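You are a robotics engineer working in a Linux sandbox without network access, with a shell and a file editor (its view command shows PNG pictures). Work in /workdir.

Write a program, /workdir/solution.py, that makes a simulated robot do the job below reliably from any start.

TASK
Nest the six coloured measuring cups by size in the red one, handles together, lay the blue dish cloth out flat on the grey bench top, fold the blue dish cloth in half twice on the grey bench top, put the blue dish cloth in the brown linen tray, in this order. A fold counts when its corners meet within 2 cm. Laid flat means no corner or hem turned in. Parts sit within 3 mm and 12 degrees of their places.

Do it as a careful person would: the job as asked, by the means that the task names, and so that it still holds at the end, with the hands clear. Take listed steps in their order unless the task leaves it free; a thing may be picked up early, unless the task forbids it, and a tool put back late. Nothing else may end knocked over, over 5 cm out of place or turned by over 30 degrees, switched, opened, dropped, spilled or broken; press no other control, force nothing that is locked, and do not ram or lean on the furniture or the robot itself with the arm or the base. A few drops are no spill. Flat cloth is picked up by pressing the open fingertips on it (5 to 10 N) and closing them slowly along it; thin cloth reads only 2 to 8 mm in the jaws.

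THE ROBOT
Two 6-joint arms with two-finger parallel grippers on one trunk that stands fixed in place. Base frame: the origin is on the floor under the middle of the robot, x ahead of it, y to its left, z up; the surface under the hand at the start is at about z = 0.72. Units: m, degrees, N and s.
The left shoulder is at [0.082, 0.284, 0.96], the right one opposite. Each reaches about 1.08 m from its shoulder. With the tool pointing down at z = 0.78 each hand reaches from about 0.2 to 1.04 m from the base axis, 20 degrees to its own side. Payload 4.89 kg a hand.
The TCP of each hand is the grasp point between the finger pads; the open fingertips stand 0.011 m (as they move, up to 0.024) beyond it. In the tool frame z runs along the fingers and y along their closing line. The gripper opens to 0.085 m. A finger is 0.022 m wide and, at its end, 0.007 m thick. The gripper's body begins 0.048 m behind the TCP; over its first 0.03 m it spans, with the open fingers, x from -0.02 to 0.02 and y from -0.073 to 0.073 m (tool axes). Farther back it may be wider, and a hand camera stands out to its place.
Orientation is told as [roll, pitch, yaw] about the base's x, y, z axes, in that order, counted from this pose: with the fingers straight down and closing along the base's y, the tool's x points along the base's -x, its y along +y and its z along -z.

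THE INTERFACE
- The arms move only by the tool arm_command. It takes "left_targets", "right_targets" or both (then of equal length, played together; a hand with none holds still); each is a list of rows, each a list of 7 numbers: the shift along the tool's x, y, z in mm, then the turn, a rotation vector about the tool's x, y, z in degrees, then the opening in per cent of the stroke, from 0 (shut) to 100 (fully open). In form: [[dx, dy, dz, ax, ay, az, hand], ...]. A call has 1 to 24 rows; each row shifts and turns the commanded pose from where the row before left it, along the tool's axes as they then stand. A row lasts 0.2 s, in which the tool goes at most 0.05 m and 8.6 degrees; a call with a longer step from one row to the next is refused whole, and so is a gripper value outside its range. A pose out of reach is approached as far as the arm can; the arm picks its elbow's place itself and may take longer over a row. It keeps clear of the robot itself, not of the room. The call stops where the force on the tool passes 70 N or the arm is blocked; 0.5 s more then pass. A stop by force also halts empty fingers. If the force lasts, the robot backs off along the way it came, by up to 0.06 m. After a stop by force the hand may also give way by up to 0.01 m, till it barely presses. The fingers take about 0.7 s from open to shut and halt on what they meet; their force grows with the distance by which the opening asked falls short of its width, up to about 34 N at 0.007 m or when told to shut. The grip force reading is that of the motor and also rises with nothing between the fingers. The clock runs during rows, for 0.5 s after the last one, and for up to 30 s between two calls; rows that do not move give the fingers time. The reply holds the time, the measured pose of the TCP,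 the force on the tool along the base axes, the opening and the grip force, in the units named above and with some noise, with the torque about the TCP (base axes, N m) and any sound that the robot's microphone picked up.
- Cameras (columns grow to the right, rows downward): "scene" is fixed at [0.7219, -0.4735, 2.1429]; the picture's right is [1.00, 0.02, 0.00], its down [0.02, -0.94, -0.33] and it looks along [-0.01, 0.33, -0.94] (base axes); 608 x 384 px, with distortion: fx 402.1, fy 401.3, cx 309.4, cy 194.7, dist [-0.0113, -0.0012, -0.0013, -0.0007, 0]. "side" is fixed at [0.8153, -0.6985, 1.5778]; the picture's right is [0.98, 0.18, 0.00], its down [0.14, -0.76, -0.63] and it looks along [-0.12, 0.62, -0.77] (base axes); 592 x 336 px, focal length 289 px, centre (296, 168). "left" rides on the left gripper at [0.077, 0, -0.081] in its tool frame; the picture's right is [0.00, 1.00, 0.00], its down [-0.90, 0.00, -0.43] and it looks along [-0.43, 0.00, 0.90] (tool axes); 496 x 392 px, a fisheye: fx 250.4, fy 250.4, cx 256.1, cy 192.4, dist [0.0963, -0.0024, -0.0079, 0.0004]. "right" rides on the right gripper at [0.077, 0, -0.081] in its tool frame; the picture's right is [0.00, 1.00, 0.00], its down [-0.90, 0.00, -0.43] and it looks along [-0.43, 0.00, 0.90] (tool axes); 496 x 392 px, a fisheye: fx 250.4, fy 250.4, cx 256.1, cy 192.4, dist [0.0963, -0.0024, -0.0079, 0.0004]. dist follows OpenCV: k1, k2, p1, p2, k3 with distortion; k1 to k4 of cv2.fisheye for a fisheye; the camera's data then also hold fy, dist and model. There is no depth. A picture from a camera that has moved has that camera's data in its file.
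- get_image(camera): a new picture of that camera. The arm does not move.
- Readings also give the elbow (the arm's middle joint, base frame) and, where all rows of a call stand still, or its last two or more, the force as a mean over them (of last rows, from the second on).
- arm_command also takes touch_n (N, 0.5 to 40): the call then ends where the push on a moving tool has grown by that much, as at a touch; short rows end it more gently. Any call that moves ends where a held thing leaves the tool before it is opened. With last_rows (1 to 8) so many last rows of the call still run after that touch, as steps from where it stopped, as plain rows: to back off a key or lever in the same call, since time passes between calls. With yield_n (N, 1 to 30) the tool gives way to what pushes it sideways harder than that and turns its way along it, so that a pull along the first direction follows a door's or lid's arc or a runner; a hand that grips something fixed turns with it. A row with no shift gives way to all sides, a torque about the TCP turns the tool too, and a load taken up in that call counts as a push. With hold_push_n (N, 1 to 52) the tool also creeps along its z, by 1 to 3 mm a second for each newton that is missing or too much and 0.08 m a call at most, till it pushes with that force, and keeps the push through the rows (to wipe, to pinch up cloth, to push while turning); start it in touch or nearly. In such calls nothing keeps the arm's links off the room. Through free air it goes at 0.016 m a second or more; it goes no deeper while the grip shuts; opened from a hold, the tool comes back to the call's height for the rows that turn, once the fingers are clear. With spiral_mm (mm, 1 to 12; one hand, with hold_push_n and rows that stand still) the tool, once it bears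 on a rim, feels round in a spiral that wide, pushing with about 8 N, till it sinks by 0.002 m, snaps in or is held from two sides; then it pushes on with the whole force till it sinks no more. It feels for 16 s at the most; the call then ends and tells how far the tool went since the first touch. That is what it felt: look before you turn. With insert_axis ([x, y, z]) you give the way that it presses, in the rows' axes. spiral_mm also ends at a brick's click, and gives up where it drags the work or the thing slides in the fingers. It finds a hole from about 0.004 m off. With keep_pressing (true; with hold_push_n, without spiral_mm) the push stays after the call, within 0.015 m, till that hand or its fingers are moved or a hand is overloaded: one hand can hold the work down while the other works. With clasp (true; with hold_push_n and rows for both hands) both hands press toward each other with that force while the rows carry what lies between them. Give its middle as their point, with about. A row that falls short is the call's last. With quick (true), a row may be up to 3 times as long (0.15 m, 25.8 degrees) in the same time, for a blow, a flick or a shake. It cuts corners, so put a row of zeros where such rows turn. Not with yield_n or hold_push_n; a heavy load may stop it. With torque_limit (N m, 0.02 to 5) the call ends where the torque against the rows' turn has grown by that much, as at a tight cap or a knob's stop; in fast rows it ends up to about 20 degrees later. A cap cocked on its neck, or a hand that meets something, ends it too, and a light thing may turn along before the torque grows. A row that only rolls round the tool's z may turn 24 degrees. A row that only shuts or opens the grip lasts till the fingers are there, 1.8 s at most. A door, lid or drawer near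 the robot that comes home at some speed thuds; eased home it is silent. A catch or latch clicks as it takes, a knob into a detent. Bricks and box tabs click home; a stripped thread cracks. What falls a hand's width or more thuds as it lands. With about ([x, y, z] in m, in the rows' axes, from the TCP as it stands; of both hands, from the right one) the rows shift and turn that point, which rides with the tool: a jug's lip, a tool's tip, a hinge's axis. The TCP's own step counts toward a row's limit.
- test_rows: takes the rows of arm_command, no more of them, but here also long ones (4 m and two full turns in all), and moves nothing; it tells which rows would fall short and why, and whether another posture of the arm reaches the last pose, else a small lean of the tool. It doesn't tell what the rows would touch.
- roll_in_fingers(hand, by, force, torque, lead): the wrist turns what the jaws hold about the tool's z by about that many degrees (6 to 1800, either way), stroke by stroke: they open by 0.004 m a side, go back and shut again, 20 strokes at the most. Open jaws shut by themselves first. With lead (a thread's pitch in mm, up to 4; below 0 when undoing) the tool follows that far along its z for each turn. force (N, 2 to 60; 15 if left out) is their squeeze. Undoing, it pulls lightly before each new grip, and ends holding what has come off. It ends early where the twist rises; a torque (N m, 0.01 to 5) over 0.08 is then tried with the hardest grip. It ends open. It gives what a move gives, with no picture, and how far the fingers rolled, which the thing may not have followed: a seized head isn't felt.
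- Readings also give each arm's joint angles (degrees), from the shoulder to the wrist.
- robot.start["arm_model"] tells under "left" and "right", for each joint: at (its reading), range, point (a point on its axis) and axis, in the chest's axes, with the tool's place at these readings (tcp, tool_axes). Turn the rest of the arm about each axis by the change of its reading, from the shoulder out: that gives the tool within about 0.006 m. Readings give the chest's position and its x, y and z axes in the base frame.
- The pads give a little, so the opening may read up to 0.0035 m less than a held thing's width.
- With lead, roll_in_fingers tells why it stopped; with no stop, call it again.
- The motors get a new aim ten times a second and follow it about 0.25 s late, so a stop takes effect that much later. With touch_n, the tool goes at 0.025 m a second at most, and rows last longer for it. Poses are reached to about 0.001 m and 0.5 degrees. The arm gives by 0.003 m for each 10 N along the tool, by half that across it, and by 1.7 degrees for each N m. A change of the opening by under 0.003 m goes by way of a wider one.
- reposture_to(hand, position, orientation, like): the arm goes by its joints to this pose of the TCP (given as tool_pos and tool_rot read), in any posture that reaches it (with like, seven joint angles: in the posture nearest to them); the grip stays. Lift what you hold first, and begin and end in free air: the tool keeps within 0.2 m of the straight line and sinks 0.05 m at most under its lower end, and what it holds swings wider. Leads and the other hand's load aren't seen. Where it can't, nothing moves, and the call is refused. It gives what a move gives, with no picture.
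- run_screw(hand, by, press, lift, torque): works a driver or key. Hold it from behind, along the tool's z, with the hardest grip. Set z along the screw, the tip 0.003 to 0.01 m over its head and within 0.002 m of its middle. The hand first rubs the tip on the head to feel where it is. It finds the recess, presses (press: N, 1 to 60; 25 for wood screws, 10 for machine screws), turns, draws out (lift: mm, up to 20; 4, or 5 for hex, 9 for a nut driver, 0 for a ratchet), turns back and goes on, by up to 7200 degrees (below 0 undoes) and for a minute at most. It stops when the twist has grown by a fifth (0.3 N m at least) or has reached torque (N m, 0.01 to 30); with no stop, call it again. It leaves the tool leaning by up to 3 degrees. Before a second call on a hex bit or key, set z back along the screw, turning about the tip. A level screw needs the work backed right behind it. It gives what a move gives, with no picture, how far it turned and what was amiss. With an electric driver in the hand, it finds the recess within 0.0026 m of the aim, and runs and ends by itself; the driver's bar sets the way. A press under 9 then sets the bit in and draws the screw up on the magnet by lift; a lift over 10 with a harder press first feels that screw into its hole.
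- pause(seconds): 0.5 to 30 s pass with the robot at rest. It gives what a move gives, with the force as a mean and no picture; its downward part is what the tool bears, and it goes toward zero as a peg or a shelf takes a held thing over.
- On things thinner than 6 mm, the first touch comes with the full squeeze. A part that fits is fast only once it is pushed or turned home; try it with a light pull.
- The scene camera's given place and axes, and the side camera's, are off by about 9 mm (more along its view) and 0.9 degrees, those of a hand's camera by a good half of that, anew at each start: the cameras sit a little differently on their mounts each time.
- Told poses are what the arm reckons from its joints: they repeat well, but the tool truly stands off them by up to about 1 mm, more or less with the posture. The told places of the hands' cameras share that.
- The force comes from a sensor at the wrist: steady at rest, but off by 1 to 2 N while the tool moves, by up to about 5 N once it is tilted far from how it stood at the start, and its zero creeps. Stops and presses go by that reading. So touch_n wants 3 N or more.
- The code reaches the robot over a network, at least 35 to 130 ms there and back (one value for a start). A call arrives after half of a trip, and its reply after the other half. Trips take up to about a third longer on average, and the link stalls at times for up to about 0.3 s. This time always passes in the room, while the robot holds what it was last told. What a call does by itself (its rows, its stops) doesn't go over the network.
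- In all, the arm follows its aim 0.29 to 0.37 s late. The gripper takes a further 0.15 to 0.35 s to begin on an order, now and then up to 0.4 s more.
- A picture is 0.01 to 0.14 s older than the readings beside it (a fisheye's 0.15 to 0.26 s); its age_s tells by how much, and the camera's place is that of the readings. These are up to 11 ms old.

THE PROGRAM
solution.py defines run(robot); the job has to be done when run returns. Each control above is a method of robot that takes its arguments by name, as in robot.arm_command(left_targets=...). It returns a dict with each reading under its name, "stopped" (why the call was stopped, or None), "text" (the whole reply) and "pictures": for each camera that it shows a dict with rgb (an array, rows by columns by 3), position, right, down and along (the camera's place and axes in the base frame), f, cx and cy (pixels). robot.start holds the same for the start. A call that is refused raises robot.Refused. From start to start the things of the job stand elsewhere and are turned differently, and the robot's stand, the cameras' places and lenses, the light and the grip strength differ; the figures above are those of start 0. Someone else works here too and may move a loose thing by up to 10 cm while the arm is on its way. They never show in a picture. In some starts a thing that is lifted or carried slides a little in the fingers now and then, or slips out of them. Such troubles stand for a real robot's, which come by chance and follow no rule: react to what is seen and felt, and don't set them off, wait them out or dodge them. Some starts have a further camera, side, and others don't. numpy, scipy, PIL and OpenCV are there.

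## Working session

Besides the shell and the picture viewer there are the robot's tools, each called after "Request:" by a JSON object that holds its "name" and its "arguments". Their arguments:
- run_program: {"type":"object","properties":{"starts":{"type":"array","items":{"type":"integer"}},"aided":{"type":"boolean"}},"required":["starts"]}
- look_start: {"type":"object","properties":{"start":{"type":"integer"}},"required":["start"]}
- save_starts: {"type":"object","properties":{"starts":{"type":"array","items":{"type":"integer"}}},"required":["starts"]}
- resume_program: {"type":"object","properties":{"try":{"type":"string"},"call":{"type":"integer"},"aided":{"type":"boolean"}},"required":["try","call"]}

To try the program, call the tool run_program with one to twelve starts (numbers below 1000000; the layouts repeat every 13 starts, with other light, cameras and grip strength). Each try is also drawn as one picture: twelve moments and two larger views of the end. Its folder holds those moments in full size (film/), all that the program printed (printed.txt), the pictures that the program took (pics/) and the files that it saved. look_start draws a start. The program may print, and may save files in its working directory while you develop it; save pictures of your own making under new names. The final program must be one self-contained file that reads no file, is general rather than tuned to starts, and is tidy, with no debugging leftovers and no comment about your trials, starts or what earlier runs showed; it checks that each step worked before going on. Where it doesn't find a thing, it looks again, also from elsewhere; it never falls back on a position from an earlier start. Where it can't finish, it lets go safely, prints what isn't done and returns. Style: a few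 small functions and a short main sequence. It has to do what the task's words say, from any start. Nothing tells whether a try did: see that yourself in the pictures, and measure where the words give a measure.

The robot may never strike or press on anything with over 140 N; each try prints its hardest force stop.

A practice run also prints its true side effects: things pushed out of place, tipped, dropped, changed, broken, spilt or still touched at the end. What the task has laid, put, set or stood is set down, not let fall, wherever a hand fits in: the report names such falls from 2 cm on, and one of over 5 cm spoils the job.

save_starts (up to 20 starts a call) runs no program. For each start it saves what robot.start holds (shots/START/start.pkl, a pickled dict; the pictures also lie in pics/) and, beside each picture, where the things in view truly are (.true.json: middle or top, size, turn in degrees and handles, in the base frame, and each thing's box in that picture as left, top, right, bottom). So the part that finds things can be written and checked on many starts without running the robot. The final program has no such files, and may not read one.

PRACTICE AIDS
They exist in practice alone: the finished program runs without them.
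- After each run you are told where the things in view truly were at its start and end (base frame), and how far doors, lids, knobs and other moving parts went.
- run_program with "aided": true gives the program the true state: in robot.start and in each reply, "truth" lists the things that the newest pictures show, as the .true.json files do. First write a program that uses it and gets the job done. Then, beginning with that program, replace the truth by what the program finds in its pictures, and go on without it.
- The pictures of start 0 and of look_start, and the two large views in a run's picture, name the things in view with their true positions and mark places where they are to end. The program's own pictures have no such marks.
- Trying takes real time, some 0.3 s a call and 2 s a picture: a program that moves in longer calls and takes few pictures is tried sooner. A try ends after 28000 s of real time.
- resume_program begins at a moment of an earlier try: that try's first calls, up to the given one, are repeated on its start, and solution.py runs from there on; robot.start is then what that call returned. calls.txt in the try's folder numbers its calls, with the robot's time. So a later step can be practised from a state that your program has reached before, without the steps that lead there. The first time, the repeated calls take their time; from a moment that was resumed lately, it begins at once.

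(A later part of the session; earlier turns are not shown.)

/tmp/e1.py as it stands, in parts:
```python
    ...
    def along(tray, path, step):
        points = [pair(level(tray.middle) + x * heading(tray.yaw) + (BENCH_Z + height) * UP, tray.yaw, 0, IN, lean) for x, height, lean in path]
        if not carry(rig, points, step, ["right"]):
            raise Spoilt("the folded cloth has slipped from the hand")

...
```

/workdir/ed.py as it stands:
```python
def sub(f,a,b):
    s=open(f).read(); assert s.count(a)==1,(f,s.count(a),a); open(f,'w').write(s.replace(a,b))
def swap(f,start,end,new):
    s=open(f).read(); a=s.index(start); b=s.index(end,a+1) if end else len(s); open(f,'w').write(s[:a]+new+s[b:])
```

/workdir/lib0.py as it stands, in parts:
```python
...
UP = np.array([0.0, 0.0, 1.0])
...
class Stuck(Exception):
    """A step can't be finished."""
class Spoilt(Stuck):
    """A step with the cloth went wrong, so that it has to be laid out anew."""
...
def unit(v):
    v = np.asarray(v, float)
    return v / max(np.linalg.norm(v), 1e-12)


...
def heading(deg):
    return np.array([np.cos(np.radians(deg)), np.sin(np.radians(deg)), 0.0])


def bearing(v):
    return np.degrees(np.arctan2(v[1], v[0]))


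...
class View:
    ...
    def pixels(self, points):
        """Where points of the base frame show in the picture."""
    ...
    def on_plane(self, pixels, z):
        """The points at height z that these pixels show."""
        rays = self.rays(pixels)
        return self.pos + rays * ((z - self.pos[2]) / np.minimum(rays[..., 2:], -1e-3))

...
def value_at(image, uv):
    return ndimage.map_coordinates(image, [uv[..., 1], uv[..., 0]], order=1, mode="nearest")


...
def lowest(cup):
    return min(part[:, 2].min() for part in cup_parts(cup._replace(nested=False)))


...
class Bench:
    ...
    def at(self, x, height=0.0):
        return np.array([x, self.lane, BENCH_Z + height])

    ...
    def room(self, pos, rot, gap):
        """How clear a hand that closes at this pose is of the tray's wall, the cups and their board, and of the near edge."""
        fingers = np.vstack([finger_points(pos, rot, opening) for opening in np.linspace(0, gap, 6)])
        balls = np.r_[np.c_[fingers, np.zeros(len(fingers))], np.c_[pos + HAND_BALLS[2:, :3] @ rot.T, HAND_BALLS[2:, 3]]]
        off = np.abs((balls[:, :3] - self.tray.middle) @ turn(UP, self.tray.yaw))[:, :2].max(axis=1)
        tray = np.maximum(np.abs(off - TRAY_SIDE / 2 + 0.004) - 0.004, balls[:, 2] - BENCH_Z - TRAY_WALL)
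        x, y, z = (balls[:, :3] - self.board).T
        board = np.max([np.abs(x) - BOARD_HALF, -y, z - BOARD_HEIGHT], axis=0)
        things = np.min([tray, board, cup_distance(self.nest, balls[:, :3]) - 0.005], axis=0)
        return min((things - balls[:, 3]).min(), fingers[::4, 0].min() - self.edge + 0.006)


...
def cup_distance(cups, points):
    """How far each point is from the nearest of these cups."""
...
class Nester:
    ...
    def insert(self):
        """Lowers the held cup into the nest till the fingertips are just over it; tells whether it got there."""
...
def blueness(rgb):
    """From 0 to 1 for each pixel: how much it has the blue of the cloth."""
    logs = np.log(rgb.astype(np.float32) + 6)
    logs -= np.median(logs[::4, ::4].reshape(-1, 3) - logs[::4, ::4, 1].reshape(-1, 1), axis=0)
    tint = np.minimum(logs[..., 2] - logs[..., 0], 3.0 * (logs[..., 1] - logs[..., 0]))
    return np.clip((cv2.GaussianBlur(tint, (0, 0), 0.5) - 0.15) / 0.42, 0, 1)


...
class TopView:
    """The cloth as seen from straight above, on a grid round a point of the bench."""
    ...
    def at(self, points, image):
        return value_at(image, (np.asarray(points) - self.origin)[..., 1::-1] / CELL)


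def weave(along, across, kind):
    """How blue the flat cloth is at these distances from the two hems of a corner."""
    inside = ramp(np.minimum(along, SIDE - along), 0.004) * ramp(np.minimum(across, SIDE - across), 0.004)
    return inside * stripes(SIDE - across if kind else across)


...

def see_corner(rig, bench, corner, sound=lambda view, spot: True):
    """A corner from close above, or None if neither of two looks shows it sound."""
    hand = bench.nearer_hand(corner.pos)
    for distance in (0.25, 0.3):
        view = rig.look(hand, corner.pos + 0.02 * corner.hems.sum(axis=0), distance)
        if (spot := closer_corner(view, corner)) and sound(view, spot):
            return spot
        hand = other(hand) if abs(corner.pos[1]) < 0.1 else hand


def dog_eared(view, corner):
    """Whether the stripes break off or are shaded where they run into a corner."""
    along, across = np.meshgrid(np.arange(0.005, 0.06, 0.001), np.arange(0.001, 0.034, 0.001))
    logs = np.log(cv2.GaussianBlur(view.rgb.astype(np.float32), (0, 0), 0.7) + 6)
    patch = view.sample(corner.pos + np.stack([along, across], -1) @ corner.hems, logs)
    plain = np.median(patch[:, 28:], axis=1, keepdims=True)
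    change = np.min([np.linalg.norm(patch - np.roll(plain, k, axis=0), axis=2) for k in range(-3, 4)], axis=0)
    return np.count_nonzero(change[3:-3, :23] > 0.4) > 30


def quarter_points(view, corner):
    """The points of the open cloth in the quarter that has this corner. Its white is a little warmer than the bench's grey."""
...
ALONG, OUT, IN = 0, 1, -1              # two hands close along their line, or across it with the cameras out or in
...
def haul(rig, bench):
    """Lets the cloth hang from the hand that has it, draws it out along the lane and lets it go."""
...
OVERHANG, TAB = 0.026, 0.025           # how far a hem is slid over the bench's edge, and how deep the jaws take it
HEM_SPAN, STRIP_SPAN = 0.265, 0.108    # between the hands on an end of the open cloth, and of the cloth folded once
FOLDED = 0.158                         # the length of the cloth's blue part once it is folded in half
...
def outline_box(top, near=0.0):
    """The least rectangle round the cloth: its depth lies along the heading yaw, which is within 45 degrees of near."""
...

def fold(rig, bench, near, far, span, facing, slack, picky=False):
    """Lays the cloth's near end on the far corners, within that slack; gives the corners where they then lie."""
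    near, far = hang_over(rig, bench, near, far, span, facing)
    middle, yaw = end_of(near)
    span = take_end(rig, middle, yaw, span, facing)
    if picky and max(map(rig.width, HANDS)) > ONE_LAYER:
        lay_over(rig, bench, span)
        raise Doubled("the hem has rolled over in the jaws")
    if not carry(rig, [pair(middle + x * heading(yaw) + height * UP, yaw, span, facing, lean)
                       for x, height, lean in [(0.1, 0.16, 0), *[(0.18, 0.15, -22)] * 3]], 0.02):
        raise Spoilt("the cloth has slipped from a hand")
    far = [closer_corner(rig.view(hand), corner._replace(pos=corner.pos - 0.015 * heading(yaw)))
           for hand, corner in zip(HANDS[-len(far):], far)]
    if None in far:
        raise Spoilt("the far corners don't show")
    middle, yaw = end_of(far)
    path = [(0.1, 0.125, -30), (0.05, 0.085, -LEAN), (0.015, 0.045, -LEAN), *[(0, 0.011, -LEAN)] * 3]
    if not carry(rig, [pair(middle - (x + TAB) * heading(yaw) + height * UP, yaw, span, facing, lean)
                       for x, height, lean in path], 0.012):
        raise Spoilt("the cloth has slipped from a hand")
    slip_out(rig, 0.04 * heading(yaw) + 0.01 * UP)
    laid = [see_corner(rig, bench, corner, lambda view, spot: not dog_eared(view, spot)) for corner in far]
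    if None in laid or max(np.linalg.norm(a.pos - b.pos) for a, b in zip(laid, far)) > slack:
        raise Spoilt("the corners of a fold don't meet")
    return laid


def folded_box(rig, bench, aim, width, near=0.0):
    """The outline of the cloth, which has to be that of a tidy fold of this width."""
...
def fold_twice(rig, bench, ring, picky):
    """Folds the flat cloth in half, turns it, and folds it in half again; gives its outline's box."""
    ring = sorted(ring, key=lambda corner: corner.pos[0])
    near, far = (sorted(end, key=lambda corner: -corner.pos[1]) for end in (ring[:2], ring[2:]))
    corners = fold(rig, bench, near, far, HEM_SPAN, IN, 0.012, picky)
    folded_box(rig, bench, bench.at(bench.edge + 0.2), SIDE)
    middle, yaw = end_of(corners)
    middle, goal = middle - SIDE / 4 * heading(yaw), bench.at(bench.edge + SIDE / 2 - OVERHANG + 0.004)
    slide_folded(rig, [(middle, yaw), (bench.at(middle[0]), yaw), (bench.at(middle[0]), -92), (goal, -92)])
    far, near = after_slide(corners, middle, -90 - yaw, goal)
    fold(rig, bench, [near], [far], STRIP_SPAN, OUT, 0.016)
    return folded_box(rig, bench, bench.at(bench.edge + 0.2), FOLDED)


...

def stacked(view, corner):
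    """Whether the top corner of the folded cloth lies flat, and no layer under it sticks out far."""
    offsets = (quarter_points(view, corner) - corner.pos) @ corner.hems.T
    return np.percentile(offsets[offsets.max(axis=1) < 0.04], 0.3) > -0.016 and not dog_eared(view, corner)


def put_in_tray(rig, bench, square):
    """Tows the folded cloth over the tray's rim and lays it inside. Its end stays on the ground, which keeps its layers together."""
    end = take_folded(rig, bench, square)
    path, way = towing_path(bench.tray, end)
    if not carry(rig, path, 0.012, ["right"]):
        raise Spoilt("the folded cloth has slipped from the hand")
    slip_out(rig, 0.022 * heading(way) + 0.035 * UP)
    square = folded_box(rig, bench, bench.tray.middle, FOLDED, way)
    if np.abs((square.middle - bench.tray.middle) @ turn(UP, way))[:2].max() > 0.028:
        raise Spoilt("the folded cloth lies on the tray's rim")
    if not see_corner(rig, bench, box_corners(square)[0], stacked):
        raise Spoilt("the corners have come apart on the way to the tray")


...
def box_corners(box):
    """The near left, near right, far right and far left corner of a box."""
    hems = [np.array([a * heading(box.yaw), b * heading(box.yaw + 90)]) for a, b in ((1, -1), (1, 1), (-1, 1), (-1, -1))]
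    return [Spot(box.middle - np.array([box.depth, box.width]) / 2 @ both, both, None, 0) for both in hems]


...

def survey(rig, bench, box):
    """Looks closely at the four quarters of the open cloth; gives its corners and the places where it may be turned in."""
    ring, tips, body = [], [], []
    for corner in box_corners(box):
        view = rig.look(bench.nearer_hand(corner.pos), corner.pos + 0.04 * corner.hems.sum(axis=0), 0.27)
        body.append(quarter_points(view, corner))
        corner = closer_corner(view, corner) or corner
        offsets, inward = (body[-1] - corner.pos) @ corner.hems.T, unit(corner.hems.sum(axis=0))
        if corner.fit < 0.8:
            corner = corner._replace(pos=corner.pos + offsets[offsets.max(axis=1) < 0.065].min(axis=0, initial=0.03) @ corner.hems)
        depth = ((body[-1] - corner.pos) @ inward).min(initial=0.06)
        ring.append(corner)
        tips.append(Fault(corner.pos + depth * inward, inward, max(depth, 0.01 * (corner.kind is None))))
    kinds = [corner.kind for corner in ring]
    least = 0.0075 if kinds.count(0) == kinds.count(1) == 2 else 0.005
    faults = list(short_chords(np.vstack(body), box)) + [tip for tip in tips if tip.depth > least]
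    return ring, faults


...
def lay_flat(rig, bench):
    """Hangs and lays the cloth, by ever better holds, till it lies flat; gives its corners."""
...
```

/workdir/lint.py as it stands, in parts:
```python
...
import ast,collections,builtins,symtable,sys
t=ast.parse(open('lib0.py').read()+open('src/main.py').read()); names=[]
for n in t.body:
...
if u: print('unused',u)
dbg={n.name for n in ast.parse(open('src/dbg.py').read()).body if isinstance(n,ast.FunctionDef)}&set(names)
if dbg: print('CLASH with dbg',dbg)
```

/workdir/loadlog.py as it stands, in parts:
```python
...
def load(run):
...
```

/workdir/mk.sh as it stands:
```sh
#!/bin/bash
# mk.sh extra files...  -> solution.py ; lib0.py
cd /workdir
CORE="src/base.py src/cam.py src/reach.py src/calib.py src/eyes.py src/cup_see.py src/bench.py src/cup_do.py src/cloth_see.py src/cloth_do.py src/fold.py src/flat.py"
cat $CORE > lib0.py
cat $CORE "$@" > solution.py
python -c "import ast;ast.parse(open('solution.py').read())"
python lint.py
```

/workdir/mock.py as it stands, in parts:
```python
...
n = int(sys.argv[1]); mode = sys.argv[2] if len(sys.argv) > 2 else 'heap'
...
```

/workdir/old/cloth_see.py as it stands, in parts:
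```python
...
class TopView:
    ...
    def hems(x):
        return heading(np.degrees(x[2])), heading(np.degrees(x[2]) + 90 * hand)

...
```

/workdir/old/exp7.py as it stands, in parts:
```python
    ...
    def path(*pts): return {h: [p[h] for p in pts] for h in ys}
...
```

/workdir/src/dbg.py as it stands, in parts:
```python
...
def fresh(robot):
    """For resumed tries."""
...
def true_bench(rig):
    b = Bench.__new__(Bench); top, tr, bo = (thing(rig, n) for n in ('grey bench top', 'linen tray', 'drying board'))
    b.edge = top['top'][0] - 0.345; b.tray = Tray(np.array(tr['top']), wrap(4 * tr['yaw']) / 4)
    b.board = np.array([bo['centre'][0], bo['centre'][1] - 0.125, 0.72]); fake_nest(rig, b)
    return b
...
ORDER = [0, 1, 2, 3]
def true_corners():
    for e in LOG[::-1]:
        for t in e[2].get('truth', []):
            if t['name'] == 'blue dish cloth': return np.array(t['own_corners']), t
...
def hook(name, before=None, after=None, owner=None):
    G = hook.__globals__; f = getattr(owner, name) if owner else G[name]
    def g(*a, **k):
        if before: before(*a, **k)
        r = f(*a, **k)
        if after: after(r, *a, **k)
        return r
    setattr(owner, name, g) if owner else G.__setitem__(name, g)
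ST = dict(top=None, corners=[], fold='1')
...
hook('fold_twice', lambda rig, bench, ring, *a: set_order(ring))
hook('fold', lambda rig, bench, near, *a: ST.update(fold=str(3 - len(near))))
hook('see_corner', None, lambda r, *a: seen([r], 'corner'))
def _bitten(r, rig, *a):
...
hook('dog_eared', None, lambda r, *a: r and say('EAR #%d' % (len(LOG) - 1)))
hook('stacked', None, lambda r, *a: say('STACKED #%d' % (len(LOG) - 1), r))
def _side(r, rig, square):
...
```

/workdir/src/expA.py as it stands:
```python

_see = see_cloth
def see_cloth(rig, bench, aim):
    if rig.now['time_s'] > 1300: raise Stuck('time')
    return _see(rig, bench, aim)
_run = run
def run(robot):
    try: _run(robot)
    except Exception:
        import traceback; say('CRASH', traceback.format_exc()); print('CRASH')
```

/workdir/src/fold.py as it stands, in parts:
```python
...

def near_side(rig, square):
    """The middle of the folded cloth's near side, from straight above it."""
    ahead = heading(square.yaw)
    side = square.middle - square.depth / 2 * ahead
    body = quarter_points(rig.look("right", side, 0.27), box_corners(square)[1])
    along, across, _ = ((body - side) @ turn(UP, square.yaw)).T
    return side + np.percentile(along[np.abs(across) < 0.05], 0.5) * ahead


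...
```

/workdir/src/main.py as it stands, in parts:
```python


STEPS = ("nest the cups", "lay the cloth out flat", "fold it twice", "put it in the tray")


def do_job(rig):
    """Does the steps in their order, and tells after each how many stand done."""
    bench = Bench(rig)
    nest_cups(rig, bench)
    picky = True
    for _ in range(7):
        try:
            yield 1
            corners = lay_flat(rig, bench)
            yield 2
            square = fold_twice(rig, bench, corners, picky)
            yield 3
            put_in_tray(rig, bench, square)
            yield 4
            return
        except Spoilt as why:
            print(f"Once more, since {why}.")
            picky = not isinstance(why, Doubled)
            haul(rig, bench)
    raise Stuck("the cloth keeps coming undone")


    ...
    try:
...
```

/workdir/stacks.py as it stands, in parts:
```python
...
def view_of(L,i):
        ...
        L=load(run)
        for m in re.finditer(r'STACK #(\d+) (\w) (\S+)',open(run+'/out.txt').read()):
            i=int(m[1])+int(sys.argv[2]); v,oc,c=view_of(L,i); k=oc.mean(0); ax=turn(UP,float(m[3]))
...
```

```bash
cd /workdir && cat > /tmp/e.py <<'EOF'
from ed import *
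sub('src/bench.py','things = np.min([tray, board, cup_distance(self.nest, balls[:, :3]) - 0.005], axis=0)','things = np.min([tray, board, cup_distance(self.nest, balls[:, :3])], axis=0) - 0.005')
sub('src/cloth_see.py','"""Whether the stripes break off or are shaded where they run into a corner."""','"""Whether the stripes break off where they run into a corner."""')
sub('src/cloth_see.py','> 0.4) > 30','> 0.65) > 22')
sub('src/flat.py','''def survey(rig, bench, box):''','''def notch(view, body, corner):
    """How much is missing at a corner's tip. The bench may pass for white there, so the blue is measured as well."""
    depths = (body - corner.pos) @ unit(corner.hems.sum(axis=0))
    blue = value_at(blueness(view.rgb), view.pixels(body)) > 0.5
    return max(depths.min(initial=0.06), depths[blue].min(initial=0.06) - 0.0057 * (corner.kind != 0))


def survey(rig, bench, box):''')
sub('src/flat.py','depth = ((body[-1] - corner.pos) @ inward).min(initial=0.06)','depth = notch(view, body[-1], corner)')
sub('src/fold.py','''def fold(rig, bench, near, far, span, facing, slack, picky=False):
    """Lays the cloth's near end on the far corners, within that slack; gives the corners where they then lie."""''','''def fold(rig, bench, near, far, span, facing, beyond=0.0, picky=False):
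    """Lays the cloth's near end on the far corners, or that little beyond them; gives the corners where they then lie."""''')
sub('src/fold.py','middle - (x + TAB) * heading(yaw)','middle + (beyond - TAB - x) * heading(yaw)')
sub('src/fold.py','for a, b in zip(laid, far)) > slack:','for a, b in zip(laid, far)) > 0.012 + beyond / 2:')
sub('src/fold.py','''gives its outline's box."""
    ring''','''gives its outline's box and the kind of its top hem."""
    ring''')
sub('src/fold.py','HEM_SPAN, IN, 0.012, picky)','HEM_SPAN, IN, picky=picky)')
sub('src/fold.py','''    fold(rig, bench, [near], [far], STRIP_SPAN, OUT, 0.016)
    return folded_box(rig, bench, bench.at(bench.edge + 0.2), FOLDED)''','''    # The outer layer has the longer way round the second crease, which only squeezes flat in the jaws if it has enough length.
    fold(rig, bench, [near], [far], STRIP_SPAN, OUT, 0.007)
    return folded_box(rig, bench, bench.at(bench.edge + 0.2), FOLDED), near.kind''')
swap('src/fold.py','def stacked(view, corner):','def put_in_tray','''def fanned_out(rig, square, kind):
    """How far any layer reaches beyond the top one at the corners. The top one's stripes tell where its hem of that kind lies."""
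    corner = box_corners(square._replace(middle=square.middle + 0.009 * UP))[0]
    view = rig.look("right", corner.pos + 0.02 * corner.hems.sum(axis=0), 0.25)
    offsets = (quarter_points(view, corner) - corner.pos) @ corner.hems.T
    end = np.percentile(offsets[offsets[:, 1] < 0.04, 0], 0.3)
    across, shifts = np.arange(0.04, 0.11, 0.001), np.arange(-0.005, 0.034, 0.001)
    blue = value_at(blueness(view.rgb), view.pixels(corner.pos + np.outer(end + across, corner.hems[0]) + 0.03 * corner.hems[1]))
    return min(shifts, key=lambda shift: np.sum((weave(0.03, across - shift, kind) - blue) ** 2))


''')
sub('src/fold.py','def put_in_tray(rig, bench, square):','def put_in_tray(rig, bench, square, kind):')
sub('src/fold.py','if not see_corner(rig, bench, box_corners(square)[0], stacked):','if fanned_out(rig, square, kind) > 0.0185:')
sub('src/main.py','square = fold_twice(','square, kind = fold_twice(')
sub('src/main.py','put_in_tray(rig, bench, square)','put_in_tray(rig, bench, square, kind)')
sub('src/dbg.py',"hook('stacked', None,","hook('fanned_out', None,")
sub('src/cloth_see.py','''def see_corner(rig, bench, corner, sound=lambda view, spot: True):
    """A corner from close above, or None if neither of two looks shows it sound."""''','''def see_corner(rig, bench, corner, neat=False):
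    """A corner from close above, or None if neither of two looks shows it, and shows it neat if that is asked."""''')
sub('src/cloth_see.py','and sound(view, spot):','and not (neat and dog_eared(view, spot)):')
sub('src/fold.py','see_corner(rig, bench, corner, lambda view, spot: not dog_eared(view, spot))','see_corner(rig, bench, corner, neat=True)')
sub('src/dbg.py',"hook('see_corner', None, lambda r, *a: seen","hook('see_corner', None, lambda r, *a, **k: seen")
sub('src/dbg.py',"hook('fold', lambda rig, bench, near, *a:","hook('fold', lambda rig, bench, near, *a, **k:")
EOF
PYTHONPATH=. python /tmp/e.py; cat src/expM.py; ./mk.sh src/main.py; cat > /tmp/p.py <<'EOF'
import pickle,sys,re
sys.path.insert(0,'.')
from lib0 import *
from loadlog import load
from stacks import view_of
import glob
class R:
    def __init__(s,v): s.v=v
    def look(s,*a): return s.v
for run in sorted(glob.glob('runs/063_*'))+['runs/064_start255']:
    txt=open(run+'/out.txt').read(); m=re.findall(r'STACKED #(\d+)',txt)
    if not m: continue
    L=load(run); i=int(m[-1]); v,oc,c=view_of(L,i)
    v0,_,_=view_of(L,i-1); top=TopView(v0,v0.on_plane(v0.centre[None],0.721)[0]); box=outline_box(top,bearing(np.array(c['centre'])-oc.mean(0))+45)
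    kinds=re.findall(r'CLOSE #\d+ \S+ (\S+)',txt); kind='bw'.index(kinds[-1][1]) if kinds else 0
    print(run[-12:],'top kind',kind,round(1000*fanned_out(R(v),box,kind)),re.findall(r'PH #\d+ tray(.*?)\[',txt)[-1])
EOF
python /tmp/p.py
```

```text
G = run.__globals__
G['Bench'].__init__ = lambda self, rig: self.__dict__.update(true_bench(rig).__dict__)
G['nest_cups'] = lambda rig, bench: None
G['see_corner'] = lambda rig, bench, c, *a: rig.look(HANDS[int(c.pos[1] < bench.lane)], c.pos, 0.25) and c
G['closer_corner'] = lambda view, c: c._replace(kind=int(c.hems.sum(0)[0] > 0))
G['folded_box'] = lambda rig, bench, aim, width, near=0: rig.look('right', aim, 0.5) and Box(aim, 0, 0.17, 0.16, 1)
CLASH with dbg {'folded_box'}
063_start255 top kind 0 29       1   -1   8 |   16    3   6 |  -13   -2  10 |   -3    0  10 | 30 
063_start256 top kind 1 6       2    0   7 |    0   -3   6 |   -5    1  13 |    4    2   8 | 11 
063_start257 top kind 1 3       4   -1   7 |    1    1   6 |   -6    1  23 |    1   -1  13 | 19 
063_start258 top kind 0 6      -2   -2   7 |    2    0   6 |   -3    0  16 |    2    2  13 | 11 
063_start259 top kind 0 6       1   -1   7 |   -1   -3   6 |   -2    3  10 |    2    1   8 | 7 
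063_start261 top kind 1 4       1   -3   8 |    0   -2   6 |   -3    4  11 |    2    0   9 | 9 
063_start262 top kind 1 3       3    1   7 |    0    0   6 |   -4    0  10 |    1   -2   8 | 7 
063_start263 top kind 0 9       2    0   7 |    3    1   6 |   -6   -3  11 |    2    2   9 | 11 
063_start264 top kind 1 23       6    0   7 |    5    0   6 |  -18   -4  10 |    6    4  10 | 25 
063_start265 top kind 1 3       0    0   7 |   -1   -2   6 |   -3    0  11 |    4    2  11 | 8 
063_start266 top kind 1 3       2   -2   7 |    0   -3   6 |   -6    4  22 |    4    1   8 | 18 
064_start255 top kind 0 23      10   -5   8 |    6   -3   6 |  -13    3  12 |   -3    4  11 | 24 
```

```bash
cd /workdir && cat > /tmp/e.py <<'EOF'
from ed import *
sub('src/fold.py','> 0.0185:','> 0.0175:')
sub('src/fold.py','''def near_side(rig, square):''','''def lowest(offsets):
    """Where the cloth begins, by the offsets of its points; a few stray ones don't count."""
    if len(offsets) < 500:
        raise Spoilt("the cloth isn't where it was")
    return np.percentile(offsets, 0.4)


def near_side(rig, square):''')
sub('src/fold.py','np.percentile(along[np.abs(across) < 0.05], 0.5)','lowest(along[np.abs(across) < 0.05])')
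sub('src/fold.py','np.percentile(offsets[offsets[:, 1] < 0.04, 0], 0.3)','lowest(offsets[offsets[:, 1] < 0.04, 0])')
sub('src/expM.py','lambda rig, bench, c, *a:','lambda rig, bench, c, *a, **k:')
EOF
PYTHONPATH=. python /tmp/e.py; cat >> src/expM.py <<'EOF'
G['lowest'] = lambda offsets: 0.0
EOF
grep -n 'class Spoilt\|class Stuck\|class Doubled' -A1 src/*.py; ./mk.sh src/main.py src/dbg.py src/expM.py; python mock.py 4 flat 2>&1 | tail -5
cat > src/expR.py <<'EOF'

def run(robot):
    rig = fresh(robot); bench = true_bench(rig); ST['fold'] = '2'
    square = folded_box(rig, bench, bench.at(bench.edge + 0.2), FOLDED)
    ORDER[:] = np.argsort(true_corners()[0][:, 2])[[1, 0, 3, 2]]
    try: put_in_tray(rig, bench, square, 0)
    except Spoilt: pass
    G = put_in_tray.__globals__; see = G['see_cloth']; n = [0]
    def limited(*a):
        n[0] += 1
        if n[0] > 4: raise Stuck('enough')
        return see(*a)
    G['see_cloth'] = limited
    haul(rig, bench)
    try: lay_flat(rig, bench)
    except Stuck as why: print(why)
EOF
./mk.sh src/main.py src/dbg.py src/expR.py
```

```text
src/base.py:19:class Stuck(Exception):
src/base.py-20-    """A step can't be finished."""
--
src/base.py:23:class Spoilt(Stuck):
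src/base.py-24-    """A step with the cloth went wrong, so that it has to be laid out anew."""
--
src/base.py:27:class Doubled(Spoilt):
src/base.py-28-    """A hem has rolled over as the jaws took it."""
DUPLICATES ['lowest']
CLASH with dbg {'folded_box'}
Once more, since the corners have come apart on the way to the tray.
Once more, since the corners have come apart on the way to the tray.
Once more, since the corners have come apart on the way to the tray.
Stopped, since the cloth keeps coming undone. Not done: put it in the tray.
calls 513 time 1540
DUPLICATES ['lowest']
CLASH with dbg {'folded_box'}
```

Request:
{"name": "resume_program", "arguments": {"try": "063_start255", "call": 232, "aided": true}}

```text
start 255: the program ran to its end; ended at 679 s after 75 calls; force stops 0; side effects: none; picture: runs/066_start255/film.png
truly, at the start (base frame, m): orange nesting cup middle [0.727, 0.342, 0.76], turned -90.0 degrees; yellow nesting cup middle [0.509, 0.376, 0.76], turned -108.0 degrees; green nesting cup middle [0.874, 0.315, 0.748], turned -17.0 degrees; blue nesting cup middle [0.623, 0.336, 0.76], turned -90.0 degrees; purple nesting cup middle [0.552, 0.186, 0.76], turned 148.0 degrees; blue dish cloth middle [0.712, -0.09, 0.744], its own corners [[0.659, -0.12, 0.721], [0.708, -0.211, 0.721], [0.734, -0.145, 0.721], [0.715, 0.06, 0.721]], 23% lying open; grey bench top top [0.789, -0.04, 0.72], turned -90.0 degrees; linen tray top [0.728, -0.39, 0.725], turned -75.0 degrees; red nesting cup middle [0.675, 0.245, 0.76], turned 90.0 degrees; drying board middle [0.644, 0.295, 0.726], turned -90.0 degrees; brown linen tray middle [0.728, -0.39, 0.735], turned -75.0 degrees
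truly, at the end (base frame, m): orange nesting cup middle [0.675, 0.246, 0.764], turned 90.0 degrees; yellow nesting cup middle [0.675, 0.248, 0.768], turned 90.0 degrees; green nesting cup middle [0.675, 0.25, 0.772], turned 90.0 degrees; blue nesting cup middle [0.675, 0.252, 0.776], turned 90.0 degrees; purple nesting cup middle [0.676, 0.255, 0.78], turned 90.0 degrees; blue dish cloth middle [0.789, -0.053, 0.727], its own corners [[0.967, 0.0, 0.721], [0.667, 0.021, 0.721], [0.673, -0.006, 0.721], [0.944, -0.014, 0.726]], 37% lying open; grey bench top top [0.789, -0.04, 0.72], turned -90.0 degrees; linen tray top [0.728, -0.39, 0.725], turned -75.0 degrees; red nesting cup middle [0.675, 0.245, 0.76], turned 90.0 degrees; brown linen tray middle [0.728, -0.39, 0.735], turned -75.0 degrees; drying board middle [0.644, 0.295, 0.726], turned -90.0 degrees
truly, parts that move: door lever turns from 0 (shut) to 40 (open) degrees: -0 at the start, -0 to -0 on the way, -0 at the end
enough
```

```bash
cd /workdir; cat runs/066_*/out.txt | grep -v '^BOX' | cut -c1-200; python tops.py view/a.png 1 'p,open,box' runs/066_*
```

```text
SEE 0 #2 box t 494.3 area 0.240 [] ('open', 0.26, [4, 4, 5, 8, 10, 12], 0.737) None
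PH #2 fold2     1    1   5 |    3   -2   3 |    3    2   1 |   -7   -1   6 | 12 [85.3, 85.3] 0.737 494.3
SIDE [0.583, -0.048] box 0 true [-0.002, 0.0]
PH #4 slid      4   -3   3 |    3    2   1 |   -7   -1   6 |    1    0   5 | 12 [85.3, 65.1] 0.732 514.5
DROOP [[-1.0, -10.0], [3.0, -10.0]]
TAB T True [85.3, 13.3] 525.2
PH #5 taken     4   -2   3 |    3    2   1 |   -7    0   6 |    1    1   5 | 12 [85.3, 13.3] 0.762 525.2
PH #6 laidT    12   -1   7 |    9    1   6 |  -14   -1  11 |   -7    1  11 | 26 [85.3, 3.1] 0.763 544.0
SEE 1 #7 box t 552.2 area 0.246 [] ('open', 0.27, [4, 7, 17, 20, 24, 26], 0.75) None
PH #7 tray     12   -1   7 |    9    2   6 |  -14   -1  11 |   -7    1  11 | 26 [85.3, 40.0] 0.75 552.2
INTRAY [-0.006, -0.001]
STACKED #8 0.024
SPOILT the corners have come apart on the way to the tray 554.8
HAUL [] 554.8
SEE 2 #10 p t 562.6 area 0.249 [99, 94, 93, 92] ('open', 0.27, [7, 20, 4, 24], 0.75) plan facing 1 yaw 16 span 0.130/0.130 away 1
!!SHORT left 581.6 [0.6507, -0.3328, 0.8031] [0.6503, -0.3328, 0.7756] stopped in row 4 (left hand): the held thing left the tool; the commanded pose is now the measured one 0.0 [-0.3, 0.0, -1.0]
!!SHORT right 581.6 [0.6914, -0.4691, 0.8101] [0.6906, -0.4691, 0.7847] stopped in row 4 (left hand): the held thing left the tool; the commanded pose is now the measured one 0.0028 [-0.5, -0.9, -0.4]
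pinch False [0.0, 0.0028] 582.5
SEE 3 #12 p t 592.1 area 0.224 [97, 86, 83, 80] ('open', 0.27, [13, 21, 5, 30], 0.756) None
FETCH 592.1
pinch True [0.0031] 604.5
HAUL ['right'] 604.5
SEE 4 #14 p t 621.6 area 0.305 [99, 92, 83] ('open', 0.34, [55, 150, 6, 102], 0.758) plan facing 1 yaw -16 span 0.204/0.280 away 1
pinch False [0.0, 0.0037] 635.7
SEE 5 #16 p t 643.8 area 0.304 [99, 89, 87] ('open', 0.34, [46, 160, 6, 119], 0.749) plan facing 1 yaw -43 span 0.217/0.280 away 1
pinch True [0.0028, 0.0015] 663.7
!!SHORT left 667.3 [0.524, 0.0659, 1.1647] [0.8436, 0.0052, 0.9446] stopped in row 15 (right hand): the held thing left the tool; the commanded pose is now the measured one 0.0028 [0.4, -0.4, -0.2]
!!SHORT right 667.3 [0.524, -0.1476, 1.1647] [0.7078, -0.1576, 0.9443] stopped in row 15 (right hand): the held thing left the tool; the commanded pose is now the measured one 0.0 [-0.5, -0.3, 0.4]
HAUL ['left'] 667.3
```

```bash
cd /workdir && grep -n 'lowest' src/*.py | grep -v '^src/exp' | cut -c1-140; sed -i 's/\blowest(/onset(/' src/fold.py; sed -i "s/G\['lowest'\] = .*/G['onset'] = lambda offsets: 0.0; _fo = fanned_out; G['fanned_out'] = lambda *a: _fo(*a) * 0/" src/expM.py; ./mk.sh src/main.py src/dbg.py src/expM.py; python mock.py 4 flat 2>&1 | tail -3; ./mk.sh src/main.py src/dbg.py src/expA.py
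```

```text
src/cloth_do.py:13:    """The TCP's position with the fingertips' lowest edge at a place."""
src/cup_do.py:52:    room = np.r_[np.minimum(cup_distance(neighbours, balls), balls[:, 2] - lowest(cup)) - HAND_BALLS[2:, 3],
src/cup_do.py:153:        low = lowest(self.in_hand()) if self.held else pos[2] - 0.04
src/cup_do.py:211:            low = min((balls[2:, 2] - HAND_BALLS[2:, 3]).min() - lowest(after),
src/cup_do.py:212:                      finger_points(pos, rot, cup_gap(cup))[:, 2].min() - lowest(cup) + 0.009)
src/cup_do.py:223:        places = [place._replace(rim=place.rim + (BENCH_Z + 0.006 - lowest(place)) * UP) for place in places]
src/cup_see.py:106:def lowest(cup):
src/cup_see.py:128:            expected[2], weights[2] = floor + 0.006 - lowest(cup), 200
src/cup_see.py:179:            return Cup(name, view.on_plane(middle, floor + 0.006 - lowest(Cup(name, inside, axes))) + inside, axes, neste
src/fold.py:178:def lowest(offsets):
src/fold.py:191:    return side + lowest(along[np.abs(across) < 0.05]) * ahead
src/fold.py:226:    end = lowest(offsets[offsets[:, 1] < 0.04, 0])
CLASH with dbg {'folded_box'}
calls 74 time 222
CLASH with dbg {'folded_box'}
```

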